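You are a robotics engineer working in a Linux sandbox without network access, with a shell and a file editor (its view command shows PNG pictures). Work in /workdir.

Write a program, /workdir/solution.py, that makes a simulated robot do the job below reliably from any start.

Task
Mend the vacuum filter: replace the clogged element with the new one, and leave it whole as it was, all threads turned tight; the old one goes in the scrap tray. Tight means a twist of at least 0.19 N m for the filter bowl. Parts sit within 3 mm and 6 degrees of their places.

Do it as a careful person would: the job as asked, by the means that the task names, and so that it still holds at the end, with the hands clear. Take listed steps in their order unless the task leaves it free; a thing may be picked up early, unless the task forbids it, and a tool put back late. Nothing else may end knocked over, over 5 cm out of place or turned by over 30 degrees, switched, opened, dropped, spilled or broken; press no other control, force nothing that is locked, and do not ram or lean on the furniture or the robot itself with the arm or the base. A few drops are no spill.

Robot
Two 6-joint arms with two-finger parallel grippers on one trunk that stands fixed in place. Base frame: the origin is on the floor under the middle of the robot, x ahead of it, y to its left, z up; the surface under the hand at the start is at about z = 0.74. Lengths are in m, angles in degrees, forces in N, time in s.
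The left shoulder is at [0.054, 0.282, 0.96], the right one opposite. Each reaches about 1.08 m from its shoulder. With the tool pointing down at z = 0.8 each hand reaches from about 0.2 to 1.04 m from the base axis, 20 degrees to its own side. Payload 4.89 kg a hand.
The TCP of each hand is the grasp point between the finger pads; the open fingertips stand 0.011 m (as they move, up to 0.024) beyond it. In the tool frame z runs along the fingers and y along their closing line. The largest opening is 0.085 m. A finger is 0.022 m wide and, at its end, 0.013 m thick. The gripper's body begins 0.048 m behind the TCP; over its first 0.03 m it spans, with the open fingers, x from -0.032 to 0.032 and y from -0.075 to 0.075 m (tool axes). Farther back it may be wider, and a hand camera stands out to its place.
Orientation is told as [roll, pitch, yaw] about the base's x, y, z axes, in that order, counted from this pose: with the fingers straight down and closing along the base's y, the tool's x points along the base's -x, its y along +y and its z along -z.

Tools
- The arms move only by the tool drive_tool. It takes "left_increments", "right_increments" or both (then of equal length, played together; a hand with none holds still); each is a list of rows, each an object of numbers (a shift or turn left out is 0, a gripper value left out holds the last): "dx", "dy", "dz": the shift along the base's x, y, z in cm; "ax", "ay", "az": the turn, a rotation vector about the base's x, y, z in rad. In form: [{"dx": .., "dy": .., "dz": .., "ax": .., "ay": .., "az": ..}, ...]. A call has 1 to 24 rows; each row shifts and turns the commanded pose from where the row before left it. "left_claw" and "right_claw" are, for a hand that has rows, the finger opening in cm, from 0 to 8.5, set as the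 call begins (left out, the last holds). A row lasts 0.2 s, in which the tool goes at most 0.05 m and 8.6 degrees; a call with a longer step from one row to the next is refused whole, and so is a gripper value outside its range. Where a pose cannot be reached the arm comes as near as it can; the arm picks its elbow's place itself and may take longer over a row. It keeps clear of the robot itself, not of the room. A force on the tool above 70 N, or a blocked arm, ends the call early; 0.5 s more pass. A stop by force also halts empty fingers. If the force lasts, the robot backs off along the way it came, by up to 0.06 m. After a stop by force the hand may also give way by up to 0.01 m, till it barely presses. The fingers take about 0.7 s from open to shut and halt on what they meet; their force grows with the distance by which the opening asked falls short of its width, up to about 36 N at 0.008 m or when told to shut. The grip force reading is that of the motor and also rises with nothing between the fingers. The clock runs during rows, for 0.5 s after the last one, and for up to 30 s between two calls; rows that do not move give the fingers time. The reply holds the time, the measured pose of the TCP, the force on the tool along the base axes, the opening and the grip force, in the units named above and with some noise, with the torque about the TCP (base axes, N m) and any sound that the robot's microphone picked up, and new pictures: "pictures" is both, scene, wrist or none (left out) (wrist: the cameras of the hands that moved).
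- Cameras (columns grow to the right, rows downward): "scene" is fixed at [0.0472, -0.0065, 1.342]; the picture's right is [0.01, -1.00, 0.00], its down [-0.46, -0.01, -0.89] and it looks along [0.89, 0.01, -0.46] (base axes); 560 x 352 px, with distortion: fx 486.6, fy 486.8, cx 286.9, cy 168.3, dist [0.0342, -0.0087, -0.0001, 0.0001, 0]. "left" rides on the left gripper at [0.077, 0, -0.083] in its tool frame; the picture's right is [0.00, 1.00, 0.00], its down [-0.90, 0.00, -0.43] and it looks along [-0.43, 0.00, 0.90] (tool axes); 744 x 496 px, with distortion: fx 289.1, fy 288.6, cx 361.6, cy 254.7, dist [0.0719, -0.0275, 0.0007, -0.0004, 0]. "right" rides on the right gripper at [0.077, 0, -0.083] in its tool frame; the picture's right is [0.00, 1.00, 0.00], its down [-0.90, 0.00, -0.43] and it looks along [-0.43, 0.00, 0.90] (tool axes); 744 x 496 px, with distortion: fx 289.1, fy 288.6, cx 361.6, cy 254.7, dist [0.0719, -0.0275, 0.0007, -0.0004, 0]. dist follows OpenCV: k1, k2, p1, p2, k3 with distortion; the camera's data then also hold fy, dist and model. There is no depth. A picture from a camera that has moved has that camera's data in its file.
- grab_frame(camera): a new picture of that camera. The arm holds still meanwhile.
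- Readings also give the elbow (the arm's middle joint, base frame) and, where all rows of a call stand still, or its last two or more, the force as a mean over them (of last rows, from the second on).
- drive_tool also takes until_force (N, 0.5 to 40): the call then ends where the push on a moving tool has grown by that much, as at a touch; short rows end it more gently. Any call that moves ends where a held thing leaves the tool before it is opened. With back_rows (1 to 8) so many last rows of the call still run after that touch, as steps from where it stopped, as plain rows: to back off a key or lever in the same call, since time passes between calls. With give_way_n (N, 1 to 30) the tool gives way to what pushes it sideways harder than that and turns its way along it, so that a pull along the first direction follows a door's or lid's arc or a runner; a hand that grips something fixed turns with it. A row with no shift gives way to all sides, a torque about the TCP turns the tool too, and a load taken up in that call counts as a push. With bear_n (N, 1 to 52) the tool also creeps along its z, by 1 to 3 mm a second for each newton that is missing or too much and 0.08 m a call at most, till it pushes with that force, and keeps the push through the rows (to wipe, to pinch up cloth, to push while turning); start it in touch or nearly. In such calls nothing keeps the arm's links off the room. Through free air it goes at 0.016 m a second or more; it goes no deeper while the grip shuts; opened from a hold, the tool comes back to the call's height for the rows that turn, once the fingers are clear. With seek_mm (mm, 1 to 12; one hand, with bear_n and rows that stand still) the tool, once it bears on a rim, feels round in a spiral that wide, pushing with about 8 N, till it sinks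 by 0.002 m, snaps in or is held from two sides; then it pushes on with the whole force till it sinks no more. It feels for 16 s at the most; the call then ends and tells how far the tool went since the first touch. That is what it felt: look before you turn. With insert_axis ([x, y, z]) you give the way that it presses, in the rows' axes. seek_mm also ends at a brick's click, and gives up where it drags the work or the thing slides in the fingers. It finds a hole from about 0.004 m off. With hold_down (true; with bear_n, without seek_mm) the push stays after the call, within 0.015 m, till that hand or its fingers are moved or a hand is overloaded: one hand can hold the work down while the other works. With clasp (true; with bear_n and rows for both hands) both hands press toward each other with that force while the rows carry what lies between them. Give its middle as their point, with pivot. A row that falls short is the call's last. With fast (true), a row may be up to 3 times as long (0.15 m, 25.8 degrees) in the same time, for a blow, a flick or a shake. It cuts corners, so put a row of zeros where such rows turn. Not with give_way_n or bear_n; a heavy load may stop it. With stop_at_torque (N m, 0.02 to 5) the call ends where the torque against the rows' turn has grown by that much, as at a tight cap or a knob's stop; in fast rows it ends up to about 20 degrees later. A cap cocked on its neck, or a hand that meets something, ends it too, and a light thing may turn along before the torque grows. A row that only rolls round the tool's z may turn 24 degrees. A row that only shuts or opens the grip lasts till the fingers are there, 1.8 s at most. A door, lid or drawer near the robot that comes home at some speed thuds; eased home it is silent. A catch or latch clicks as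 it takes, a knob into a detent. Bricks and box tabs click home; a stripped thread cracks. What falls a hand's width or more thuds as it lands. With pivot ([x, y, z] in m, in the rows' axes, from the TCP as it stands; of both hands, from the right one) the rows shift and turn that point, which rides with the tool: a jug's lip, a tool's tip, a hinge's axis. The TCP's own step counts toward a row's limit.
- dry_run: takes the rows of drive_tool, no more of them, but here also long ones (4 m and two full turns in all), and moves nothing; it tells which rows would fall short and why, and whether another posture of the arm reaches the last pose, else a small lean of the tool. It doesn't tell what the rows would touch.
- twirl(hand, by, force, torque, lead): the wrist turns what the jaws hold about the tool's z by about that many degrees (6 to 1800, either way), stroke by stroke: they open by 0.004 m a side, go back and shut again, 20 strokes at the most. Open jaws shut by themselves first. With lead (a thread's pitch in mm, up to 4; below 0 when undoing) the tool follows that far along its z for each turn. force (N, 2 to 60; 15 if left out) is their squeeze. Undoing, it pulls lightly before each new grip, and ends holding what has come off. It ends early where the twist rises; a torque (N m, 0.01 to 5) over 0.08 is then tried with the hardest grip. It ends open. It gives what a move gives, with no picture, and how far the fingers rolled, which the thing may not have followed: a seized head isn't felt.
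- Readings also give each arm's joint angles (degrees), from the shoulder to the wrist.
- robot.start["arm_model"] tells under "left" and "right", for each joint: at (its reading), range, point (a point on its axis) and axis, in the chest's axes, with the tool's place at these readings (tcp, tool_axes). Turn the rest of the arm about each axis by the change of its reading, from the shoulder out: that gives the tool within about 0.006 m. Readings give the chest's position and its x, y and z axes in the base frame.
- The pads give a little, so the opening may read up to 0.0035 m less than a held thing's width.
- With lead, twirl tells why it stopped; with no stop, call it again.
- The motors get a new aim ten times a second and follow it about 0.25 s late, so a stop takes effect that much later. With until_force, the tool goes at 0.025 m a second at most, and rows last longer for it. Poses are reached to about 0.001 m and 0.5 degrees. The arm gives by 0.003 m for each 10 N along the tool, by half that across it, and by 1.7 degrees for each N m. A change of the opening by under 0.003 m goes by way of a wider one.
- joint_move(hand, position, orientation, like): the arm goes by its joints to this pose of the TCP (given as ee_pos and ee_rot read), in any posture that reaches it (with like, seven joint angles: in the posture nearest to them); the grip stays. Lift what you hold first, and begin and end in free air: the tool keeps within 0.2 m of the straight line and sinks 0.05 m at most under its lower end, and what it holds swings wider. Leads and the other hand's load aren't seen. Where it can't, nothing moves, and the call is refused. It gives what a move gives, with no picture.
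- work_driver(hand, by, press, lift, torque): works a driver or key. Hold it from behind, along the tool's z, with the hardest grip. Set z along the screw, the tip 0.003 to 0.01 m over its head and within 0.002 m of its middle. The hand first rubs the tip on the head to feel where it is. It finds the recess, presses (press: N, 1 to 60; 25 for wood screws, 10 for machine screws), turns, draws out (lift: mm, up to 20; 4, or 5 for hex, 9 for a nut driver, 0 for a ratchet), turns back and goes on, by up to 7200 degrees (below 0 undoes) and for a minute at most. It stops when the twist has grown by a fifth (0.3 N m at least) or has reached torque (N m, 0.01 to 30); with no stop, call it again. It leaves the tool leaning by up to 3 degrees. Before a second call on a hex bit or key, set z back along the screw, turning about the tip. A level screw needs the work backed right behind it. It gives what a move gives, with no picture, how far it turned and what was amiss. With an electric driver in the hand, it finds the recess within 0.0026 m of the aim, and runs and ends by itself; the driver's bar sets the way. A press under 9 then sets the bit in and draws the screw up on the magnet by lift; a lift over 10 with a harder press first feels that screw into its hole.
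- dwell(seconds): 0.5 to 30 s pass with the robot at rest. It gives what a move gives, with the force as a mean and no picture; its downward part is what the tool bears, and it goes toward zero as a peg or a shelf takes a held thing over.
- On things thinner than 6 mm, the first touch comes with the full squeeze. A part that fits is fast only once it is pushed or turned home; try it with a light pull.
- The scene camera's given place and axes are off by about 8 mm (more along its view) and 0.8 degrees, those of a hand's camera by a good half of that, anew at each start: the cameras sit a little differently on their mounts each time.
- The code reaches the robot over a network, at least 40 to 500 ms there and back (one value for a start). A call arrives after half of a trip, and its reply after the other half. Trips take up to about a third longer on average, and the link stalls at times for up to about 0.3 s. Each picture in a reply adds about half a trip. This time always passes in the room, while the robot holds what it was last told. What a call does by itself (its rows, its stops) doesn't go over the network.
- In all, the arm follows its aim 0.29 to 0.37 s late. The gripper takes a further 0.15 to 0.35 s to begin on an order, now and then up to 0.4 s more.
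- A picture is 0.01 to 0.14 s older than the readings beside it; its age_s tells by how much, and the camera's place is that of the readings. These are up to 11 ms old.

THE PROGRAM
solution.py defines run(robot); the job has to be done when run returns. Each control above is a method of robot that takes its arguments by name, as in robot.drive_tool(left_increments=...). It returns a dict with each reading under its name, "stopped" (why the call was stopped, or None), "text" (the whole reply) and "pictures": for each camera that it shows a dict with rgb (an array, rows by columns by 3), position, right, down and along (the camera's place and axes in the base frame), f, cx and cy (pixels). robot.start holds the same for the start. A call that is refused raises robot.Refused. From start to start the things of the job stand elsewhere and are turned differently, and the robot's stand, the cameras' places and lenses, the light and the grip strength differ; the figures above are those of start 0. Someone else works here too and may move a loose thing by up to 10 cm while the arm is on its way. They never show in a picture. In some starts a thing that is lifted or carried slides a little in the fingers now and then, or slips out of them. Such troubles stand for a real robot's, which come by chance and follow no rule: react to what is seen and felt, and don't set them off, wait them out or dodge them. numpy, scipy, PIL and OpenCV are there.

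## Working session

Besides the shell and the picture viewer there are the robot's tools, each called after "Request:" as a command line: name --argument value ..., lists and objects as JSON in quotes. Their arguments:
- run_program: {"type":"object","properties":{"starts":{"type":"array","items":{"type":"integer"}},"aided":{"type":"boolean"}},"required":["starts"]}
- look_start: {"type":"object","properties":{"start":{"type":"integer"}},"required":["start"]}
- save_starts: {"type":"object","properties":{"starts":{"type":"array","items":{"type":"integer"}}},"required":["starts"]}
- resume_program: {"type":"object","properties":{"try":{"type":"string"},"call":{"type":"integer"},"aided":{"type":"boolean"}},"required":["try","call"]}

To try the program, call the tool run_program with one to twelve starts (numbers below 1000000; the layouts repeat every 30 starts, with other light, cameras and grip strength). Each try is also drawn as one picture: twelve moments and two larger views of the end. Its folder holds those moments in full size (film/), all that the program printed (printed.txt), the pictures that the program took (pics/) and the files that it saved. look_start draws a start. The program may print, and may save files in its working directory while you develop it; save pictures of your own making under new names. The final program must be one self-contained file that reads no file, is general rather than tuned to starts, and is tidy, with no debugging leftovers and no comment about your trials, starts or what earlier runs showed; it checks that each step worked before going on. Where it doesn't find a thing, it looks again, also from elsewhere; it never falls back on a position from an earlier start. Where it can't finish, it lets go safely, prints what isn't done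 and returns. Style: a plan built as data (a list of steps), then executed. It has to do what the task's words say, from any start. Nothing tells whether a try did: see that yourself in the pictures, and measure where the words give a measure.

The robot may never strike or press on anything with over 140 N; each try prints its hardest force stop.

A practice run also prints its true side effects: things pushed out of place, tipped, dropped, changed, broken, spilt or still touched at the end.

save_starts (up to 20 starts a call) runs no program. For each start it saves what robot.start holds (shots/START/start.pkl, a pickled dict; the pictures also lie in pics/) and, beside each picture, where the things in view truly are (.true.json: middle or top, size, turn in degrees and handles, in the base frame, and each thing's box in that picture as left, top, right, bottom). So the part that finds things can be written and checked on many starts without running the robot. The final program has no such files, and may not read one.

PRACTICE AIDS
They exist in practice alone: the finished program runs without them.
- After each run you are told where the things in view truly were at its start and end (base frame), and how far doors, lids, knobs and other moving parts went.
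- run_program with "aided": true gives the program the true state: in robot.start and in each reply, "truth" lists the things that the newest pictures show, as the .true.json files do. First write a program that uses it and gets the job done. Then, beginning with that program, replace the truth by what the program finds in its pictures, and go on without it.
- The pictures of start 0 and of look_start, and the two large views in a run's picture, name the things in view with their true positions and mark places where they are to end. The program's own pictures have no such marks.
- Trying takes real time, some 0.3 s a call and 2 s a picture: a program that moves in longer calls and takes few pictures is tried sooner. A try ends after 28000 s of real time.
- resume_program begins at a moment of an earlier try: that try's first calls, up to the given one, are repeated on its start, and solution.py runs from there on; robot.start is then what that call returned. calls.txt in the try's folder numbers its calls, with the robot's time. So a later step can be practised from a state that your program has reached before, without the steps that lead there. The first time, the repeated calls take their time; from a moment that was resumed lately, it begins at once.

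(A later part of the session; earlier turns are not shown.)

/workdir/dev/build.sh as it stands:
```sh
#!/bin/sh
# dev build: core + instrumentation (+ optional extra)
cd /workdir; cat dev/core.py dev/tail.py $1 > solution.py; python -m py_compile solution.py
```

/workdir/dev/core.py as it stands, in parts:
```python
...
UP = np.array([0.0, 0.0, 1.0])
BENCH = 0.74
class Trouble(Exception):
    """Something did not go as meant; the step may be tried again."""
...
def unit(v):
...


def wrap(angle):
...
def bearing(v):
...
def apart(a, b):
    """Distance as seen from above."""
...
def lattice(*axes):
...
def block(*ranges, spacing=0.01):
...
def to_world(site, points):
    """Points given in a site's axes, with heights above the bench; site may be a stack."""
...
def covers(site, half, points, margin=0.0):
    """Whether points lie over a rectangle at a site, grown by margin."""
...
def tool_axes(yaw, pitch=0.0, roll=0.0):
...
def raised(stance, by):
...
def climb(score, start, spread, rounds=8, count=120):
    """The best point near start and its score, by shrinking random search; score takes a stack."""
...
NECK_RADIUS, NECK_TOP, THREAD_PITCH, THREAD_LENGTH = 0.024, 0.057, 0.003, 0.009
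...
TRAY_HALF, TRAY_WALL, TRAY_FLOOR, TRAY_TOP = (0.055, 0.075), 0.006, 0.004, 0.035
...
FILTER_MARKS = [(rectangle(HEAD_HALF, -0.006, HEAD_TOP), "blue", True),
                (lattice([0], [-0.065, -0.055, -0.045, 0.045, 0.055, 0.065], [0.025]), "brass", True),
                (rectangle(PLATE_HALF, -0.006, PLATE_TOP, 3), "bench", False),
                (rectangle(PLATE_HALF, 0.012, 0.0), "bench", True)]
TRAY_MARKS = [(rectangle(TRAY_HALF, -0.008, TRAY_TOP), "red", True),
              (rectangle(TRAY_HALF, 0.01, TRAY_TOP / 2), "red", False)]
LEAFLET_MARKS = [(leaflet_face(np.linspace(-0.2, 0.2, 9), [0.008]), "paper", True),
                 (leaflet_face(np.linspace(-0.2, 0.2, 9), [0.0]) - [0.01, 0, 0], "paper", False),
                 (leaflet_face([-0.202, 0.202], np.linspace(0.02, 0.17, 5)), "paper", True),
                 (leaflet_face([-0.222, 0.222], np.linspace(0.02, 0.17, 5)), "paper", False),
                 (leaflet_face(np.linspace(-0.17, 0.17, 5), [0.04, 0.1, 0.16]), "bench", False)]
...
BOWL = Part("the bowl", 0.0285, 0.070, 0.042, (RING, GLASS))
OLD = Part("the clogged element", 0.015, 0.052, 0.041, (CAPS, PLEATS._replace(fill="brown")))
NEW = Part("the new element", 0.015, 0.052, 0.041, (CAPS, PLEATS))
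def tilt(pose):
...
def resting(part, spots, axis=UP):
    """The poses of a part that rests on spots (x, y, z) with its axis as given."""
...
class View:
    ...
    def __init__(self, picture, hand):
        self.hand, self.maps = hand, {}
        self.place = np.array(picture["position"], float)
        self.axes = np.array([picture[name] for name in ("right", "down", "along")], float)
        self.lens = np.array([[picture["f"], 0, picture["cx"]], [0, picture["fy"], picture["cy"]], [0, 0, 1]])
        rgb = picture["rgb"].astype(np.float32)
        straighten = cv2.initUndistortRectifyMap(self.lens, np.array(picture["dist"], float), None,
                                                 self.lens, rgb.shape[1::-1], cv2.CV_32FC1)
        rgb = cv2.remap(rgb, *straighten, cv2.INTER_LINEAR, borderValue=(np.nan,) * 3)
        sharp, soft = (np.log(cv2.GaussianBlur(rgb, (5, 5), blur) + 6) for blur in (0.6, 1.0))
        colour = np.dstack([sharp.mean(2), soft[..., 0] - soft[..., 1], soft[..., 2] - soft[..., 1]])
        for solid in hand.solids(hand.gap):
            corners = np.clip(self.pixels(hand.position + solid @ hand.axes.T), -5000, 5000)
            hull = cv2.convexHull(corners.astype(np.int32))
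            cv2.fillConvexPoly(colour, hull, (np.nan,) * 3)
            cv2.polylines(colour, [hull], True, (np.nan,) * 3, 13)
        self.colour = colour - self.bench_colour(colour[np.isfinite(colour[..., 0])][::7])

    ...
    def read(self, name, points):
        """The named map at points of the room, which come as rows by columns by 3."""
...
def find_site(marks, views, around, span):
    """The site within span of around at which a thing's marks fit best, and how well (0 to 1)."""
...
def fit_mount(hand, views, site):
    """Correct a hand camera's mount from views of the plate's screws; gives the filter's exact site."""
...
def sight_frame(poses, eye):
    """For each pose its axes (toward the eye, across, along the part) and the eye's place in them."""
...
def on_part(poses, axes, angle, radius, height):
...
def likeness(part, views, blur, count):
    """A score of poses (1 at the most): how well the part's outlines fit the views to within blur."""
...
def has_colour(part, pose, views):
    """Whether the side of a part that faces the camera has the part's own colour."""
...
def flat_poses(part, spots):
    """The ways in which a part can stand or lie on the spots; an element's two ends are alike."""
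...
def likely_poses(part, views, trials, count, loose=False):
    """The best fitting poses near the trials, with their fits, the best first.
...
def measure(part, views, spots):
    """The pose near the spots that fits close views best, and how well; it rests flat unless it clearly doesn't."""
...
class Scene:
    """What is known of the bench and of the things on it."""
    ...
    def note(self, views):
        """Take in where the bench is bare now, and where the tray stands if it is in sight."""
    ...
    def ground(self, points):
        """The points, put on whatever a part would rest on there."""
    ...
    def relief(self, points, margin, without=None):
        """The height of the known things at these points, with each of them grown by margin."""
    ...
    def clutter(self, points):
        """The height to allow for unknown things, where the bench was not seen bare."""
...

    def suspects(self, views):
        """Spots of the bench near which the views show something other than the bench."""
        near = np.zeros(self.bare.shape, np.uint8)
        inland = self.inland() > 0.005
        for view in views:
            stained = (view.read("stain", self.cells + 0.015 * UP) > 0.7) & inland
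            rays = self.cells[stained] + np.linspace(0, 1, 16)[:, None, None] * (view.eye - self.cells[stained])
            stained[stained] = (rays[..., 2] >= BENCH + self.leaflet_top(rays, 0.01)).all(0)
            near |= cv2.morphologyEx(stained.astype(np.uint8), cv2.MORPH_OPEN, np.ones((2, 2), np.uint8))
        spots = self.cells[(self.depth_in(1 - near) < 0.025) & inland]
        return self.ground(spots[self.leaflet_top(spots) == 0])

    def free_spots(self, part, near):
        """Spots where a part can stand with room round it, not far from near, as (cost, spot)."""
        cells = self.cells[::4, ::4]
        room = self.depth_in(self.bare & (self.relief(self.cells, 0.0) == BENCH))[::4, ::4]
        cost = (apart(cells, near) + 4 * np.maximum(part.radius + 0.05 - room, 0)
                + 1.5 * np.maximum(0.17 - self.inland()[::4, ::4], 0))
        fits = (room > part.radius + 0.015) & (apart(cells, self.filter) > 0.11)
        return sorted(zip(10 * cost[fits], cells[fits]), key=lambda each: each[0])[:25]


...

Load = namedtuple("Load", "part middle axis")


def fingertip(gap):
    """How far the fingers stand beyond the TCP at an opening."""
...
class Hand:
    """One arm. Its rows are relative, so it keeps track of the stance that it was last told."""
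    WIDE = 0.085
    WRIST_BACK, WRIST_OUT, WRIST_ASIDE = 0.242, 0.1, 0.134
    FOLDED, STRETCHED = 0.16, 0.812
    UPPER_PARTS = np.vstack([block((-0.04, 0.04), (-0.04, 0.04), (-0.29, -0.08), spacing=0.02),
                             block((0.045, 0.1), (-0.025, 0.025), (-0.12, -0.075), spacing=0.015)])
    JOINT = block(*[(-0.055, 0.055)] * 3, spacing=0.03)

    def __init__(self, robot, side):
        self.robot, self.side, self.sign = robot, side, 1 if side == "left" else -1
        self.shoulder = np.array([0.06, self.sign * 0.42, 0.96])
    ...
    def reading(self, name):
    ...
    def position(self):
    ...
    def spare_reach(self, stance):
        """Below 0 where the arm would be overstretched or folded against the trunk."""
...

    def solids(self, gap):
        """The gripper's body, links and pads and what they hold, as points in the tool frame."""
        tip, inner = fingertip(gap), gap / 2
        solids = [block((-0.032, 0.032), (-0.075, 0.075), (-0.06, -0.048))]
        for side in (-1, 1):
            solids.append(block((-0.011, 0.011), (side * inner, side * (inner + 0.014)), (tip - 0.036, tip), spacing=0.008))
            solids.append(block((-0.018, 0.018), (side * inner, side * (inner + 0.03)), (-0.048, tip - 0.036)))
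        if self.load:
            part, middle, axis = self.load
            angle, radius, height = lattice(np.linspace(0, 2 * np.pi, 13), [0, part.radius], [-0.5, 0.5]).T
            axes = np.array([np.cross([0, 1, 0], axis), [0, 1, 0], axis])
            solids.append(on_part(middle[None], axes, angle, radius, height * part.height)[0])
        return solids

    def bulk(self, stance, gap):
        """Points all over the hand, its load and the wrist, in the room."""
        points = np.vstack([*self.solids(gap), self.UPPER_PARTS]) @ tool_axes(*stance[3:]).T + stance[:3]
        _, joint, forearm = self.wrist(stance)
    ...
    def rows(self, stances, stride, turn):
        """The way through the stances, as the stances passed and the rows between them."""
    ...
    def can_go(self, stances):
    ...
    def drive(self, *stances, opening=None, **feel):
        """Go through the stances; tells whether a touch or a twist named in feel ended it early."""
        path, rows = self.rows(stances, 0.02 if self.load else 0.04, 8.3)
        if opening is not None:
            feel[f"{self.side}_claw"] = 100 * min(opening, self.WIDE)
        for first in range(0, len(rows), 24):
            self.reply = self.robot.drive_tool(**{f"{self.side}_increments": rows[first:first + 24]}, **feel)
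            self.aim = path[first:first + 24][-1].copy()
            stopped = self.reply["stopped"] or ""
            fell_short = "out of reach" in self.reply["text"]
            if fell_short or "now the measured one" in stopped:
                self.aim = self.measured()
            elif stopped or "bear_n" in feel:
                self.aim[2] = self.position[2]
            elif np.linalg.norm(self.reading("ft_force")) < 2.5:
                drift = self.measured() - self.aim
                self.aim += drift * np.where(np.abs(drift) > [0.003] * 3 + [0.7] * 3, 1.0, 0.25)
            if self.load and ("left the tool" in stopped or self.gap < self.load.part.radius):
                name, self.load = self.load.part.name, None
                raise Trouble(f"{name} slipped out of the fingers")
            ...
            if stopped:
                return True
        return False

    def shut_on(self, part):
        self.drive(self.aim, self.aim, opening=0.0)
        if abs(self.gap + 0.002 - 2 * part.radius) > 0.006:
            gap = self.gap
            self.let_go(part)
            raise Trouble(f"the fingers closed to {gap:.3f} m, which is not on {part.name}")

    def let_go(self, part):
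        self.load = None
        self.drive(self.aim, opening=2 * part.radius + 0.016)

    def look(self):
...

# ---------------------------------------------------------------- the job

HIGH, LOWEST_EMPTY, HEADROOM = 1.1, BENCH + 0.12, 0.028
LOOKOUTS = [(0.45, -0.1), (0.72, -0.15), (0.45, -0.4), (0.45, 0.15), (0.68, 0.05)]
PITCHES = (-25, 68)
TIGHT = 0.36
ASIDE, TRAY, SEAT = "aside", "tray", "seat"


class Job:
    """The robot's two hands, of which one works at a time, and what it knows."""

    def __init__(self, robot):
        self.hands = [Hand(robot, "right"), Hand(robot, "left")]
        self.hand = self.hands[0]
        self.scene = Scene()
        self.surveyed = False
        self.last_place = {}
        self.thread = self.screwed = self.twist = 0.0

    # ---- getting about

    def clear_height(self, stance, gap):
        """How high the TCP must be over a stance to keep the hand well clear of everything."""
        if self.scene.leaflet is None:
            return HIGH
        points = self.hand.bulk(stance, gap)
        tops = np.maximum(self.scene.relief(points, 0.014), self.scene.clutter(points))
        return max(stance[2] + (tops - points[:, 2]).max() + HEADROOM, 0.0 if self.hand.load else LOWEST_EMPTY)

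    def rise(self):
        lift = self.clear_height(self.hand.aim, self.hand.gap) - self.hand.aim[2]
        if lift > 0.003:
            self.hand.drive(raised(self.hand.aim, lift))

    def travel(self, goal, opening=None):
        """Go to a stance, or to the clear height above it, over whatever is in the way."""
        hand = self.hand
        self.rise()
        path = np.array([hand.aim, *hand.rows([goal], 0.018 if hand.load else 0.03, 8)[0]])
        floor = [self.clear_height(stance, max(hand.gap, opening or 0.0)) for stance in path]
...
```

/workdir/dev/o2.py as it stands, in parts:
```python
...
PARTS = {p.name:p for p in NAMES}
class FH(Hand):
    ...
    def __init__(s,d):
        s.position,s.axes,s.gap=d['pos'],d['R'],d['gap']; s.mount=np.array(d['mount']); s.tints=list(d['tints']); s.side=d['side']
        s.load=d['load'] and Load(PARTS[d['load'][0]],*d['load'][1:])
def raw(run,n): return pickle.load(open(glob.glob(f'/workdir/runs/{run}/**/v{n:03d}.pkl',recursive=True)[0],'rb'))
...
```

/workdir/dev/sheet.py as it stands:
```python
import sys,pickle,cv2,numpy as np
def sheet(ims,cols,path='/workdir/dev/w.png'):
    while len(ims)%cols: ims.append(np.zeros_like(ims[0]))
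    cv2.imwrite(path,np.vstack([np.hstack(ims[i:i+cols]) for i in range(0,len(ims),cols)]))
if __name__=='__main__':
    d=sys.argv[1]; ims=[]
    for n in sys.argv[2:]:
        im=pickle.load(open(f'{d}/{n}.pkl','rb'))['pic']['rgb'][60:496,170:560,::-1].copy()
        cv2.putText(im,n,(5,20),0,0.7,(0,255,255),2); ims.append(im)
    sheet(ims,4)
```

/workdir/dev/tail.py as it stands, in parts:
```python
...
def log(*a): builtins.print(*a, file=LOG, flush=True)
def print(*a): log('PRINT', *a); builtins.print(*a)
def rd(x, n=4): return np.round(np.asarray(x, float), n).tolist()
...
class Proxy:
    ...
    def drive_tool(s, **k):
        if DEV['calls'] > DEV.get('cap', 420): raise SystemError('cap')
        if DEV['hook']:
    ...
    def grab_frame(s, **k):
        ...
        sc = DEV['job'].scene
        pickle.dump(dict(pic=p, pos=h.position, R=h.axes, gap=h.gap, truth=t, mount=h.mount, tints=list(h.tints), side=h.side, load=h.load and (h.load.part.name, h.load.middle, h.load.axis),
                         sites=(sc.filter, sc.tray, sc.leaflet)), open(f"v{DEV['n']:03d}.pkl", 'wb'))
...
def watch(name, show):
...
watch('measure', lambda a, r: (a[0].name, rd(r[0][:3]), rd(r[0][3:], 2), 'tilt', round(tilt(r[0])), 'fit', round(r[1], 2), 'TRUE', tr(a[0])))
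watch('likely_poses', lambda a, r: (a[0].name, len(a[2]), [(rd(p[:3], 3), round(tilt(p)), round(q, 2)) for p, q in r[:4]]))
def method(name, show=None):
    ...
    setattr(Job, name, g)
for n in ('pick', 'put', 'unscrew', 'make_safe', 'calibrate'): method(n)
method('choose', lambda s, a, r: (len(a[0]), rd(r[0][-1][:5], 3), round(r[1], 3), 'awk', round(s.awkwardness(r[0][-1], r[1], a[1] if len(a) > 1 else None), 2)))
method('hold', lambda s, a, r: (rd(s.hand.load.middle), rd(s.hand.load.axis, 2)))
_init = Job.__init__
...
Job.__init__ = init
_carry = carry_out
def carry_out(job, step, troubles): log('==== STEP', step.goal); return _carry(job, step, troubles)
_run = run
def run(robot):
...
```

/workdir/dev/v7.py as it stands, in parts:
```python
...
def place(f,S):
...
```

View /workdir/start0/pics/000_scene.png

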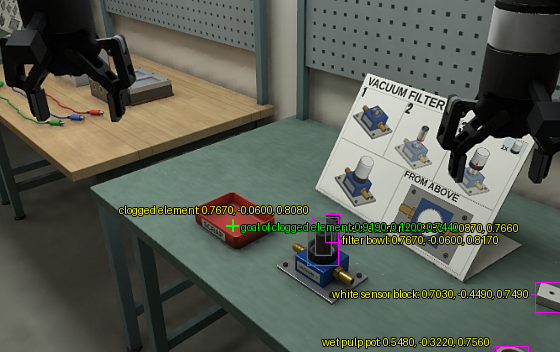

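```bash
cd /workdir; cp dev/core.py dev/core_mid.py; python - <<'EOF'
s=open('dev/core.py').read()
head=s[:s.index('# ---------------------------------------------------------------- the job')]

def rep(a,b):
    global head
    assert head.count(a)==1,(head.count(a),a)
    head=head.replace(a,b)

rep('''        for solid in hand.solids(hand.gap):
''','''        for solid in hand.solids(hand.gap, hand.load):
''')
rep('''    def suspects(self, views):''','''    def vacant(self, part, spots):
        """Those of the spots where no other part is known to be; the bowl may cover an element on the filter."""
        for other, pose in self.poses.items():
            if other is not part and not (part is BOWL and apart(pose, self.filter) < 0.01):
                for middle in pose[:3] + np.outer([-0.25, 0.25], other.height * pose[3:]):
                    spots = spots[apart(spots, middle) > other.radius + 0.005]
        return spots

    def suspects(self, views):''')
rep('''    def free_spots(self, part, near):
        """Spots where a part can stand with room round it, not far from near, as (cost, spot)."""''',
'''    def free_spots(self, part):
        """Spots near the filter where a part can stand with room round it, as (cost, spot)."""''')
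rep('cost = (apart(cells, near) +','cost = (apart(cells, self.filter) +')
rep('''Load = namedtuple("Load", "part middle axis")

''','''# A load is a part as it sits in the fingers: its width between them, its middle and axis in the tool frame.
Load = namedtuple("Load", "part width middle axis")
PITCHES = (-25, 68)


def gripped(part, pose, stance):
    """The load that a part makes when the fingers shut on it at a stance, across it or end to end."""
    middle, axis = np.array([pose[:3] - stance[:3], pose[3:]]) @ tool_axes(*stance[3:])
    width, kept = (part.height, [0, 1, 0]) if abs(axis[1]) > 0.7 else (2 * part.radius, [1, 0, 1])
    return Load(part, width, middle * [1, 0, 1], unit(axis * kept))


def resting_pitch(load):
    """The pitch at which a load sets down flat and most upright, and its axis then (1 up, 0 level, -1 down)."""
    pitches = wrap(math.degrees(math.atan2(load.axis[0], -load.axis[2])) + np.arange(0, 360, 90))
    ways = [(pitch, round(tool_axes(0, pitch)[2] @ load.axis)) for pitch in pitches if PITCHES[0] <= pitch <= PITCHES[1]]
    return max(ways, key=lambda way: way[1] if load.part is BOWL else abs(way[1]))

''')
rep('''    def solids(self, gap):
        """The gripper's body, links and pads and what they hold, as points in the tool frame."""''',
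'''    @staticmethod
    def solids(gap, load):
        """The gripper's body, links and pads and a load, if any, as points in the tool frame."""''')
rep('''        if self.load:
            part, middle, axis = self.load
            angle, radius, height = lattice(np.linspace(0, 2 * np.pi, 13), [0, part.radius], [-0.5, 0.5]).T
            axes = np.array([np.cross([0, 1, 0], axis), [0, 1, 0], axis])
            solids.append(on_part(middle[None], axes, angle, radius, height * part.height)[0])
        return solids

    def bulk(self, stance, gap):
        """Points all over the hand, its load and the wrist, in the room."""
        points = np.vstack([*self.solids(gap), self.UPPER_PARTS])''','''        if load:
            pose = np.r_[load.middle, load.axis][None]
            angle, radius, height = lattice(np.linspace(0, 2 * np.pi, 13), [0, load.part.radius], [-0.5, 0.5]).T
            solids.append(on_part(pose, sight_frame(pose, np.ones(3))[0], angle, radius, height * load.part.height)[0])
        return solids

    def bulk(self, stance, gap, load=None):
        """Points all over the hand, the wrist and a load, in the room."""
        points = np.vstack([*self.solids(gap, load), self.UPPER_PARTS])''')
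rep('self.gap < self.load.part.radius):','self.gap < self.load.width / 2):')
rep('''    def shut_on(self, part):
        self.drive(self.aim, self.aim, opening=0.0)
        if abs(self.gap + 0.002 - 2 * part.radius) > 0.006:
            gap = self.gap
            self.let_go(part)
            raise Trouble(f"the fingers closed to {gap:.3f} m, which is not on {part.name}")

    def let_go(self, part):
        self.load = None
        self.drive(self.aim, opening=2 * part.radius + 0.016)
''','''    def shut_on(self, part, width):
        self.drive(self.aim, self.aim, opening=0.0)
        if abs(self.gap + 0.002 - width) > 0.006:
            raise Trouble(f"the fingers closed to {self.gap:.3f} m, which is not on {part.name}")

    def let_go(self):
        self.load = None
        self.drive(self.aim, opening=self.gap + self.RELEASE)
''')
rep('''    WIDE = 0.085
''','''    WIDE, RELEASE = 0.085, 0.019
''')

job='''# ---------------------------------------------------------------- the job

HIGH, LOWEST_EMPTY, HEADROOM = 1.1, BENCH + 0.12, 0.028
LOOKOUTS = [(0.45, -0.1), (0.72, -0.15), (0.45, -0.4), (0.45, 0.15), (0.68, 0.05)]
SWEEP = [(0, -0.3, 0), (0, 0.3, 0), (-0.05, 0, 0), (0.25, -0.35, 0), (0.25, 0.35, 0), (0, -0.55, 0), (0, 0.55, 0)]
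TIGHT = 0.31
ASIDE, TRAY, SEAT = "aside", "tray", "seat"


class Job:
    """The robot's two hands, of which one works at a time, and what it knows."""

    def __init__(self, robot):
        self.hands = [Hand(robot, "right"), Hand(robot, "left")]
        self.hand = self.hands[0]
        self.scene = Scene()
        self.surveyed = False
        self.last_place, self.past_grasps = {}, []
        self.thread = self.twist = 0.0

    # ---- getting about

    def clear_height(self, stance, gap):
        """How high the TCP must be over a stance to keep the hand well clear of everything."""
        if self.scene.leaflet is None:
            return HIGH
        points = self.hand.bulk(stance, gap, self.hand.load)
        tops = np.maximum(self.scene.relief(points, 0.014), self.scene.clutter(points))
        return max(stance[2] + (tops - points[:, 2]).max() + HEADROOM, 0.0 if self.hand.load else LOWEST_EMPTY)

    def rise(self):
        lift = self.clear_height(self.hand.aim, self.hand.gap) - self.hand.aim[2]
        if lift > 0.003:
            self.hand.drive(raised(self.hand.aim, lift))

    def travel(self, goal, opening=None):
        """Go to a stance, or to the clear height above it, over whatever is in the way."""
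        hand = self.hand
        self.rise()
        path = np.array([hand.aim, *hand.rows([goal], 0.018 if hand.load else 0.03, 8)[0]])
        floor = [self.clear_height(stance, max(hand.gap, opening or 0.0)) for stance in path]
        path[:, 2] = np.maximum(path[:, 2], maximum_filter1d(floor, 3))
        hand.drive(*path, np.r_[goal[:2], max(goal[2], floor[-1]), goal[3:]], opening=opening)

    def awkwardness(self, stance, gap, without):
        """A cost for how near the hand comes to things other than without, and to the end of its reach."""
        spare, scene = self.hand.spare_reach(stance), self.scene
        if spare < 0:
            return math.inf
        points = self.hand.bulk(stance, gap)
        tops = [scene.relief(points, 0.002, without), scene.relief(points, 0.012, without), scene.clutter(points)]
        touching, close, unknown = np.maximum(tops - points[:, 2], 0.0).max(1)
        return 1000 * touching + 60 * close + 20 * unknown + 30 * max(0.0, 0.015 - spare)

    def choose(self, options, without=None):
        """Of options (cost, stances, opening), the roomiest that the arm can go through."""
        queue, refusals = sorted((option[0], index, False) for index, option in enumerate(options)), 0
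        while queue and queue[0][0] < math.inf and refusals < 20:
            cost, index, weighed = heapq.heappop(queue)
            _, stances, opening = options[index]
            if not weighed:
                cost += sum(self.awkwardness(stance, opening, without) for stance in stances)
                heapq.heappush(queue, (cost, index, True))
            elif self.hand.can_go(stances):
                return stances, opening
            else:
                refusals += 1
        raise Trouble(f"the {self.hand.side} hand cannot get there")

    def park(self):
        self.travel(self.hand.stance([0.42, 0.45 * self.hand.sign, HIGH], 0), Hand.WIDE)

    def take_hand_for(self, *places):
        """Go on with the hand at work if it reaches these places, else with the one that does better."""
        def reach(hand):
            spares = [hand.spare_reach(hand.stance([*place[:2], LOWEST_EMPTY], 0)) for place in places]
            return (*np.minimum(spares, 0.0), hand is self.hand)

        best = max(self.hands, key=reach)
        if best is not self.hand:
            self.park()
            self.hand = best
        if best.filter_site is None:
            self.calibrate(self.look_at(self.scene.seat, 0.28, (-35, 35)))
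        self.scene.filter = best.filter_site

    # ---- looking

    def look_at(self, target, distance, turns):
        """Views from a distance with the fingers pointing at target, one for each turn of the hand."""
        hand, options, views = self.hand, [], []
        for swing, pitch in product((0, 30, -30, 60, -60, 90, -90), (0, -15, 15, -30)):
            stances = [hand.stance(target - distance * tool_axes(yaw, pitch)[:, 2], yaw, pitch)
                       for yaw in self.scene.filter[2] + swing + np.array(turns)]
            if abs(stances[-1][3] - hand.aim[3]) < abs(stances[0][3] - hand.aim[3]):
                stances.reverse()
            options.append((abs(swing) / 90 + abs(pitch) / 15, stances, Hand.WIDE))
        for stance in self.choose(options)[0]:
            self.travel(stance, Hand.WIDE)
            views.append(hand.look())
        return views

    def calibrate(self, far_views):
        views = far_views + self.look_at(self.scene.seat, 0.115, (-85, -30, 30, 85))
        self.hand.filter_site = self.scene.filter = fit_mount(self.hand, views, self.scene.filter)

    def find_filter(self, views):
        for x, y in LOOKOUTS:
            self.travel(self.hand.stance([x, y, HIGH], 0))
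            views.append(self.hand.look())
            site, fit = find_site(FILTER_MARKS, views, [0.65, 0, 0], 0.5)
            if fit > 0.2:
                return np.r_[site[:2], bearing(site) + wrap(2 * (site[2] - bearing(site))) / 2]
        raise Trouble("the filter was not found")

    def find_tray_and_leaflet(self, views):
        site = self.scene.filter
        for across in (-0.1, 0.1, -0.3, 0.3):
            stance = self.hand.stance(to_world(site, [[0, across, HIGH - BENCH]])[0], site[2])
            while self.hand.spare_reach(stance) < 0.01 and apart(stance, LOOKOUTS[0]) > 0.03:
                stance[:2] += 0.02 * unit(LOOKOUTS[0] - stance[:2])
            self.travel(stance)
            views.append(self.hand.look())
            if across > 0:
                tray, tray_fit = find_site(TRAY_MARKS, views, site, 0.45)
                leaflet, leaflet_fit = find_site(LEAFLET_MARKS, views, site, 0.45)
                if tray_fit > 0.5 and leaflet_fit > 0.2:
                    return tray, leaflet
        raise Trouble("the tray or the leaflet was not found")

    def survey(self):
        """Find the filter, the tray and the leaflet from above, and calibrate the camera."""
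        scene, views = self.scene, []
        scene.leaflet = None
        for self.hand in sorted(self.hands, key=lambda hand: hand.side):
            self.park()
        scene.filter = self.find_filter(views)
        scene.tray, scene.leaflet = self.find_tray_and_leaflet(views)
        scene.poses = {part: resting(part, scene.seat) for part in (BOWL, OLD)}
        scene.note(views)
        self.calibrate(views)
        scene.note(views)
        self.last_place = dict.fromkeys((BOWL, OLD, NEW), scene.seat)
        for pose in self.leads_in(NEW, views)[:1]:
            scene.poses[NEW] = pose
        self.surveyed = True

    def leads_in(self, part, views):
        """Poses in wide views that may be the part's, the likeliest first."""
        spots = self.scene.vacant(part, self.scene.suspects(views))
        found = likely_poses(part, views, flat_poses(part, spots), 12) if len(spots) else []
        return [pose for pose, fit in found if fit > 0.3]

    def leads(self, part):
        """Where to look closely for a part: where it was, then wherever wider and wider looks suggest."""
        scene, tried = self.scene, []
        if part in scene.poses:
            yield scene.poses[part]
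            del scene.poses[part]
        for middle in [np.r_[self.last_place[part][:2], BENCH], *to_world(scene.filter, SWEEP)]:
            self.take_hand_for(middle)
            try:
                views = self.look_at(middle, 0.3, (-45, 45))
            except Trouble:
                continue
            scene.note(views)
            for lead in [*self.leads_in(part, views)[:6], resting(part, scene.seat)]:
                if all(apart(lead, other) > 0.015 for other in tried):
                    tried.append(lead)
                    yield lead

    def locate(self, part, bound_for):
        """Measure a part's pose afresh, with the hand that can take it to where it is bound."""
        scene = self.scene
        for lead in self.leads(part):
            spots = scene.ground(lead[:3] + block((-0.02, 0.02), (-0.02, 0.02), (0, 0), spacing=0.005))
            spots = scene.vacant(part, spots)
            if not len(spots):
                continue
            self.take_hand_for(lead, bound_for)
            try:
                views = self.look_at(lead[:3], 0.07 + part.height / 2, (-45, 45))
            except Trouble:
                continue
            scene.note(views)
            pose, fit = measure(part, views, spots)
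            if fit > 0.4 and (part is BOWL or has_colour(part, pose, views)):
                scene.poses[part], self.last_place[part] = pose, pose[:3]
                return pose
        raise Trouble(f"{part.name} was not found")

    # ---- checking

    def is_surveyed(self):
        return self.surveyed

    def on_filter(self, pose):
        return apart(pose, self.scene.filter) < 0.008 and tilt(pose) < 12

    def is_at(self, part, place):
        """Look whether a part is at its place."""
        scene = self.scene
        pose = self.locate(part, scene.tray if place == TRAY else scene.filter)
        lift = pose[2] - resting(part, scene.ground(pose[:3]), pose[3:])[2]
        in_tray = covers(scene.tray, TRAY_HALF, pose, -part.radius)
        if place == TRAY:
            return in_tray and lift < 0.01
        if place == ASIDE:
            return apart(pose, scene.filter) > 0.085 and tilt(pose) < 6 and lift < 0.004 and not in_tray
        return self.on_filter(pose) and lift < 0.005 + (THREAD_LENGTH + 0.004 if part is BOWL else 0.0)

    def is_tight(self):
        return self.twist >= TIGHT and self.is_at(BOWL, SEAT)

    def is_clear(self):
        return all(hand.position[2] > HIGH - 0.02 and hand.gap > 0.08 for hand in self.hands)

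    # ---- picking and putting

    def grasps(self, part, pose, righting):
        """Options for gripping a part; with righting, those that let it be pitched upright come first."""
        if abs(pose[5]) > 0.998:
            yaws = [(self.scene.filter[2] + swing, abs(swing) / 120) for swing in range(-90, 91, 15)]
        else:
            turns = [(0, 0), (180, 0)] + [(90, 4), (-90, 4)] * bool(abs(pose[5]) < 0.2)
            yaws = [(bearing(pose[3:]) + turn + skew, cost + abs(skew) / 8)
                    for (turn, cost), skew in product(turns, (0, -8, 8))]
        options = []
        for (yaw, cost), pitch in product(yaws, (0, -12, 12, -24, 24)):
            load = gripped(part, pose, np.r_[pose[:3], yaw, pitch, 0])
            upward = resting_pitch(load)[1]
            point = pose[:3] + upward * (part.grip_height - part.height / 2) * pose[3:]
            along = tool_axes(yaw, pitch)[:, 2]
            lowest = point[2] + fingertip(load.width) * along[2] - 0.011 * math.hypot(*along[:2])
            point += along / along[2] * max(0.0, self.scene.ground(pose[:3])[2] + 0.005 - lowest)
            stance = self.hand.stance(point, yaw, pitch)
            cost += abs(pitch) / 10 + 8 * righting * (1 - (upward if part is BOWL else abs(upward)))
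            cost += 3 * sum(apart(stance, past) < 0.02 and abs(stance[3] - past[3]) < 25 for past in self.past_grasps)
            options += [(cost + tightness, [raised(stance, 0.08), stance], min(load.width + slack, Hand.WIDE))
                        for slack, tightness in ((0.022, 0), (0.011, 1))]
        return options

    def pick(self, part, righting):
        """Grip a part where a last look from above finds it, and ease it up."""
        hand, pose = self.hand, self.scene.poses[part]
        (_, stance), opening = self.choose(self.grasps(part, pose, righting), part)
        self.travel(stance, opening)
        now, fit = climb(likeness(part, [hand.look()], 0.0013, 32), pose, [0.002, 0.002, 0, 0, 0, 0])
        self.past_grasps.append(stance)
        if fit < 0.2 or apart(now, pose) > 0.005:
            raise Trouble(f"{part.name} is no longer seen where it was")
        load, stance = gripped(part, pose, stance), stance + (now - pose) / 3
        if hand.drive(stance, until_force=5):
            raise Trouble(f"a finger met something on the way down to {part.name}")
        hand.shut_on(part, load.width)
        if hand.drive(raised(stance, 0.015), until_force=10):
            raise Trouble(f"{part.name} does not come free")
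        self.past_grasps.pop()
        self.take_up(load)

    def take_up(self, load):
        scene, self.hand.load = self.scene, load
        pose = scene.poses.pop(load.part)
        scene.bare |= (apart(scene.cells, pose) < load.part.radius + 0.02) & (apart(pose, scene.filter) > 0.05)

    def spots_at(self, place, part):
        if place == ASIDE:
            return self.scene.free_spots(part)
        if place == TRAY:
            offsets = lattice([-0.02, 0, 0.02], [-0.025, 0, 0.025], [TRAY_FLOOR])
            return zip(20 * apart(offsets, [0, 0]), to_world(self.scene.tray, offsets))
        return [(0.0, self.scene.seat + THREAD_LENGTH * UP * (part is BOWL))]

    def put(self, place):
        """Carry the load to a place, lower it till it touches and let go."""
        hand, scene, (part, width, middle, axis) = self.hand, self.scene, self.hand.load
        pitch = hand.aim[4] if place == TRAY else resting_pitch(hand.load)[0]
        self.rise()
        if place != SEAT:
            scene.note([hand.look()])
        options = []
        for (cost, spot), swing in product(self.spots_at(place, part), range(-150, 151, 30)):
            yaw = scene.filter[2] + swing
            axes = tool_axes(yaw, pitch)
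            stance = hand.stance(resting(part, spot, axes @ axis)[:3] - axes @ middle, yaw, pitch)
            cost += abs(swing) / 200 + abs(stance[3] - hand.aim[3]) / 300
            options.append((cost, [raised(stance, 0.06), stance], width + Hand.RELEASE))
        (_, stance), _ = self.choose(options)
        self.travel(stance)
        if not hand.drive(raised(stance, -0.02), until_force=4):
            raise Trouble(f"{part.name} met nothing where it should have touched down")
        if place == SEAT:
            hand.drive(*[hand.aim] * 8, insert_axis=[0, 0, -1], bear_n=8)
            if hand.position[2] > stance[2] + 0.004:
                hand.drive(*[hand.aim] * 8, insert_axis=[0, 0, -1], bear_n=10, seek_mm=5)
        axes = tool_axes(*stance[3:])
        scene.poses[part] = np.r_[stance[:3] + axes @ middle, axes @ axis]
        hand.let_go()
        self.rise()

    def bring(self, part, place):
        """Take a part toward its place; one that has toppled is stood up on the bench before it is seated."""
        pose = self.scene.poses[part]
        if part is BOWL and self.on_filter(pose):
            self.unscrew()
        else:
            self.pick(part, righting=place != TRAY)
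        try:
            self.put(ASIDE if place == SEAT and tilt(pose) > 6 else place)
        finally:
            self.last_place[part] = self.hand.position

    # ---- turning the bowl

    def regrip_bowl(self, swing):
        """Grip the bowl on its neck anew, with the hand swung from the filter's front."""
        hand = self.hand
        stance = hand.stance(self.scene.seat + (BOWL.grip_height + THREAD_LENGTH) * UP, self.scene.filter[2] + swing)
        if hand.aim[2] > stance[2] + 0.015 or apart(hand.aim, stance) > 0.006:
            self.travel(stance, Hand.WIDE)
            if hand.drive(stance, until_force=5):
                raise Trouble("a finger met something on the way down to the bowl")
        else:
            hand.let_go()
            hand.drive(stance)
        hand.shut_on(BOWL, 2 * BOWL.radius)
        return stance

    def unscrew(self):
        """Undo the bowl by half turns till a light pull lifts it; ends holding it."""
        self.twist = 0.0
        for stroke in range(1, 13):
            stance = self.regrip_bowl(-90) + [0, 0, THREAD_PITCH / 2, 180, 0, 0]
            self.hand.drive(stance)
            if not self.hand.drive(raised(stance, 0.012), until_force=6):
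                self.thread = max(self.thread, 180.0 * stroke)
                return self.take_up(gripped(BOWL, resting(BOWL, stance[:3] - BOWL.grip_height * UP), stance))
        raise Trouble("the bowl does not come off")

    def twist_home(self):
        """Turn the gripped bowl on in small steps till it resists enough; gives the twist then felt."""
        twists = [0.0, 0.0]
        while len(twists) < 25 and np.mean(twists[-3:]) < TIGHT and twists[-1] < 1.5 * TIGHT:
            self.hand.drive(self.hand.aim - [0, 0, 0, 1.2, 0, 0])
            twists.append(self.hand.reading("moment")[2])
        return max(np.mean(twists[-3:]), twists[-1] if twists[-1] >= 1.5 * TIGHT else 0.0)

    def screw_on(self):
        """Run the bowl down by half turns under a light push, then twist it tight."""
        hand, turned, twist = self.hand, 0.0, 0.0
        if not self.on_filter(self.scene.poses[BOWL]):
            raise Trouble("the bowl is not on its neck")
        for _ in range(12):
            stance = self.regrip_bowl(90)
            if hand.drive(stance - [0, 0, 0, 180, 0, 0], bear_n=5, stop_at_torque=0.15):
                twist = self.twist_home()
            turned += stance[3] - hand.aim[3]
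            if twist >= TIGHT:
                break
        else:
            raise Trouble("the bowl turns without getting tight")
        if turned < self.thread - 400:
            raise Trouble("the bowl jammed before it was home")
        hand.let_go()
        self.rise()
        self.twist, self.scene.poses[BOWL] = twist, resting(BOWL, self.scene.seat)

    def make_safe(self):
        """After trouble: stand what is held on the bench, open the fingers and go up."""
        if self.hand.load:
            try:
                return self.put(ASIDE)
            except Trouble:
                if self.hand.load:
                    self.hand.drive(np.r_[self.hand.aim[:2], BENCH, self.hand.aim[3:]], until_force=4)
        self.hand.let_go()
        self.rise()


# ---------------------------------------------------------------- the plan

# A step's action is repeated till its check passes. Trouble may undo earlier steps, so the plan
# then goes back by the step's setback and checks them again.
Step = namedtuple("Step", "goal check action details setback")
PLAN = [
    Step("find the filter, the tray and the leaflet", Job.is_surveyed, Job.survey, (), 0),
    Step("unscrew the bowl and stand it aside", Job.is_at, Job.bring, (BOWL, ASIDE), 0),
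    Step("put the clogged element in the scrap tray", Job.is_at, Job.bring, (OLD, TRAY), 1),
    Step("seat the new element", Job.is_at, Job.bring, (NEW, SEAT), 2),
    Step("put the bowl back on its neck", Job.is_at, Job.bring, (BOWL, SEAT), 3),
    Step("screw the bowl tight", Job.is_tight, Job.screw_on, (), 4),
    Step("see that the clogged element is still in the tray", Job.is_at, Job.bring, (OLD, TRAY), 0),
    Step("take the hands away", Job.is_clear, Job.park, (), 0),
]
MOST_ACTIONS, MOST_TROUBLES = 30, 10


def quietly(action, troubles):
    try:
        action()
    except troubles as trouble:
        print(f"Trouble while getting clear: {trouble}.")


def run(robot):
    job, troubles = Job(robot), (Trouble, robot.Refused)
    number = actions = mishaps = 0
    while number < len(PLAN) and actions < MOST_ACTIONS and mishaps < MOST_TROUBLES:
        step = PLAN[number]
        try:
            if step.check(job, *step.details):
                number += 1
            else:
                actions += 1
                step.action(job, *step.details)
        except troubles as trouble:
            print(f"Trouble while trying to {step.goal}: {trouble}.")
            quietly(job.make_safe, troubles)
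            number, mishaps = number - step.setback, mishaps + 1
    if number < len(PLAN):
        quietly(job.park, troubles)
        print("Not done, or not confirmed: " + "; ".join(step.goal for step in PLAN[number:]) + ".")
    else:
        print(f"Done: the new element is in, the old one in the tray, the bowl tight at {job.twist:.2f} N m.")
'''
open('dev/core.py','w').write(head+job)

t=open('dev/tail.py').read()
t=t.replace("load=h.load and (h.load.part.name, h.load.middle, h.load.axis)","load=h.load and (h.load.part.name, h.load.middle, h.load.axis, h.load.width)")
t=t.replace("method('hold', lambda s, a, r: (rd(s.hand.load.middle), rd(s.hand.load.axis, 2)))","method('take_up', lambda s, a, r: (rd(s.hand.load.middle), rd(s.hand.load.axis, 2)))\nwatch('has_colour', lambda a, r: r)\nmethod('is_at', lambda s, a, r: (a[0].name, a[1], bool(r)))")
t=t.replace("for n in ('pick', 'put', 'unscrew', 'make_safe', 'calibrate'): method(n)","for n in ('pick', 'put', 'unscrew', 'make_safe', 'calibrate', 'screw_on'): method(n)")
t=t.replace("""_carry = carry_out
def carry_out(job, step, troubles): log('==== STEP', step.goal); return _carry(job, step, troubles)
""","""def _wrap(step):
    def check(job, *a): log('==== CHECK', step.goal); return getattr(Job, step.check.__name__)(job, *a)
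    return step._replace(check=check, action=getattr(Job, step.action.__name__))
PLAN = [_wrap(s) for s in PLAN]
""")
t=t.replace("watch('likely_poses', lambda a, r: (a[0].name, len(a[2]), [(rd(p[:3], 3), round(tilt(p)), round(q, 2)) for p, q in r[:4]]))","watch('likely_poses', lambda a, r: (a[0].name, len(a[2]), [(rd(p[:3], 3), round(tilt(p)), round(q, 2)) for p, q in r[:6 if a[3] > 4 else 1]]))")
t=t.replace("DEV.get('cap', 420)","DEV.get('cap', 700)")
open('dev/tail.py','w').write(t)
o=open('dev/o2.py').read()
o=o.replace("Load(PARTS[d['load'][0]],*d['load'][1:])","Load(PARTS[d['load'][0]],0.03,*d['load'][1:3])")
open('dev/o2.py','w').write(o)
EOF
sh dev/build.sh; awk 'length>120{print FILENAME": "FNR": "length}' dev/core.py; python -m pyflakes dev/core.py 2>&1 | head
```

```text
dev/core.py: 376: 122
dev/core.py: 510: 121
dev/core.py: 573: 121
dev/core.py: 581: 124
python3.13: No module named pyflakes
```

```bash
cd /workdir; sed -i 's/for self.hand in sorted(self.hands, key=lambda hand: hand.side):/for self.hand in self.hands[::-1]:/' dev/core.py; sh dev/build.sh
```

```text
(no output)
```

Request:
run_program --starts '[7,8,3,4]' --aided true

```text
start 7: the program ran to its end; ended at 414 s after 184 calls; force stops 0; side effects: none; picture: runs/016_start7/film.png
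truly, at the start (base frame, m): new element middle [0.439, -0.216, 0.766], turned -74.0 degrees; filter bowl middle [0.435, 0.0, 0.817], turned -90.0 degrees; clogged element middle [0.435, 0.0, 0.808], turned -90.0 degrees; scrap top [0.415, 0.235, 0.744], turned -90.0 degrees; white sensor block middle [0.665, -0.32, 0.749], turned 12.0 degrees; scrap tray middle [0.415, 0.235, 0.757], turned -90.0 degrees; filter leaflet middle [0.639, 0.008, 0.873], turned -88.0 degrees; wet pulp pot middle [0.465, -0.34, 0.756], turned -103.0 degrees; paint brush middle [0.855, -0.42, 0.748], turned -110.0 degrees
truly, at the end (base frame, m): new element middle [0.435, 0.0, 0.808], turned -88.0 degrees; filter bowl middle [0.435, 0.0, 0.817], turned -174.0 degrees; clogged element middle [0.419, 0.234, 0.77], turned -90.0 degrees; scrap top [0.415, 0.235, 0.744], turned -90.0 degrees; wet pulp pot middle [0.465, -0.34, 0.756], turned -103.0 degrees; scrap tray middle [0.415, 0.235, 0.757], turned -90.0 degrees
Done: the new element is in, the old one in the tray, the bowl tight at 0.32 N m.

start 8: the program ran to its end; ended at 461 s after 194 calls; force stops 0; side effects: none; picture: runs/016_start8/film.png
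truly, at the start (base frame, m): new element middle [0.447, -0.124, 0.766], turned 70.0 degrees; filter bowl middle [0.485, 0.0, 0.817], turned -90.0 degrees; clogged element middle [0.485, 0.0, 0.808], turned -90.0 degrees; scrap top [0.465, 0.235, 0.744], turned -90.0 degrees; scrap tray middle [0.465, 0.235, 0.757], turned -90.0 degrees; wet pulp pot middle [0.515, -0.34, 0.756], turned -103.0 degrees; filter leaflet middle [0.788, 0.012, 0.873], turned -97.0 degrees; white sensor block middle [0.715, -0.32, 0.749], turned 12.0 degrees
truly, at the end (base frame, m): new element middle [0.485, 0.0, 0.808], turned 72.0 degrees; filter bowl middle [0.485, 0.0, 0.817], turned 12.0 degrees; clogged element middle [0.465, 0.239, 0.77], turned -90.0 degrees; scrap top [0.465, 0.235, 0.744], turned -90.0 degrees; wet pulp pot middle [0.515, -0.34, 0.756], turned -103.0 degrees; scrap tray middle [0.465, 0.235, 0.757], turned -90.0 degrees
Done: the new element is in, the old one in the tray, the bowl tight at 0.31 N m.

start 3: the program ran to its end; ended at 465 s after 203 calls; force stops 0; side effects: none; picture: runs/016_start3/film.png
truly, at the start (base frame, m): new element middle [0.638, -0.107, 0.766], turned 88.0 degrees; filter bowl middle [0.767, -0.06, 0.817], turned -135.0 degrees; clogged element middle [0.767, -0.06, 0.808], turned -135.0 degrees; scrap top [0.919, 0.12, 0.744], turned -135.0 degrees; wet pulp pot middle [0.548, -0.322, 0.756], turned -148.0 degrees
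truly, at the end (base frame, m): new element middle [0.767, -0.06, 0.808], turned 89.0 degrees; filter bowl middle [0.767, -0.06, 0.817], turned -43.0 degrees; clogged element middle [0.906, 0.132, 0.77], turned -135.0 degrees; scrap top [0.919, 0.12, 0.744], turned -135.0 degrees; wet pulp pot middle [0.548, -0.322, 0.756], turned -148.0 degrees
Done: the new element is in, the old one in the tray, the bowl tight at 0.33 N m.

start 4: the program ran to its end; ended at 486 s after 197 calls; force stops 0; side effects: none; picture: runs/016_start4/film.png
truly, at the start (base frame, m): new element middle [0.285, -0.22, 0.766], turned 157.0 degrees; filter bowl middle [0.385, 0.0, 0.817], turned -90.0 degrees; clogged element middle [0.385, 0.0, 0.808], turned -90.0 degrees; scrap top [0.365, 0.235, 0.744], turned -90.0 degrees; white sensor block middle [0.615, -0.32, 0.749], turned 12.0 degrees; filter leaflet middle [0.567, -0.023, 0.873], turned -95.0 degrees; wet pulp pot middle [0.415, -0.34, 0.756], turned -103.0 degrees; paint brush middle [0.805, -0.42, 0.748], turned -110.0 degrees; scrap tray middle [0.365, 0.235, 0.757], turned -90.0 degrees
truly, at the end (base frame, m): new element middle [0.385, 0.0, 0.808], turned 158.0 degrees; filter bowl middle [0.385, 0.0, 0.817], turned 4.0 degrees; clogged element middle [0.366, 0.236, 0.77], turned -90.0 degrees; scrap top [0.365, 0.235, 0.744], turned -90.0 degrees; wet pulp pot middle [0.415, -0.34, 0.756], turned -103.0 degrees; scrap tray middle [0.365, 0.235, 0.757], turned -90.0 degrees; white sensor block middle [0.615, -0.32, 0.749], turned 12.0 degrees
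Done: the new element is in, the old one in the tray, the bowl tight at 0.33 N m.
```

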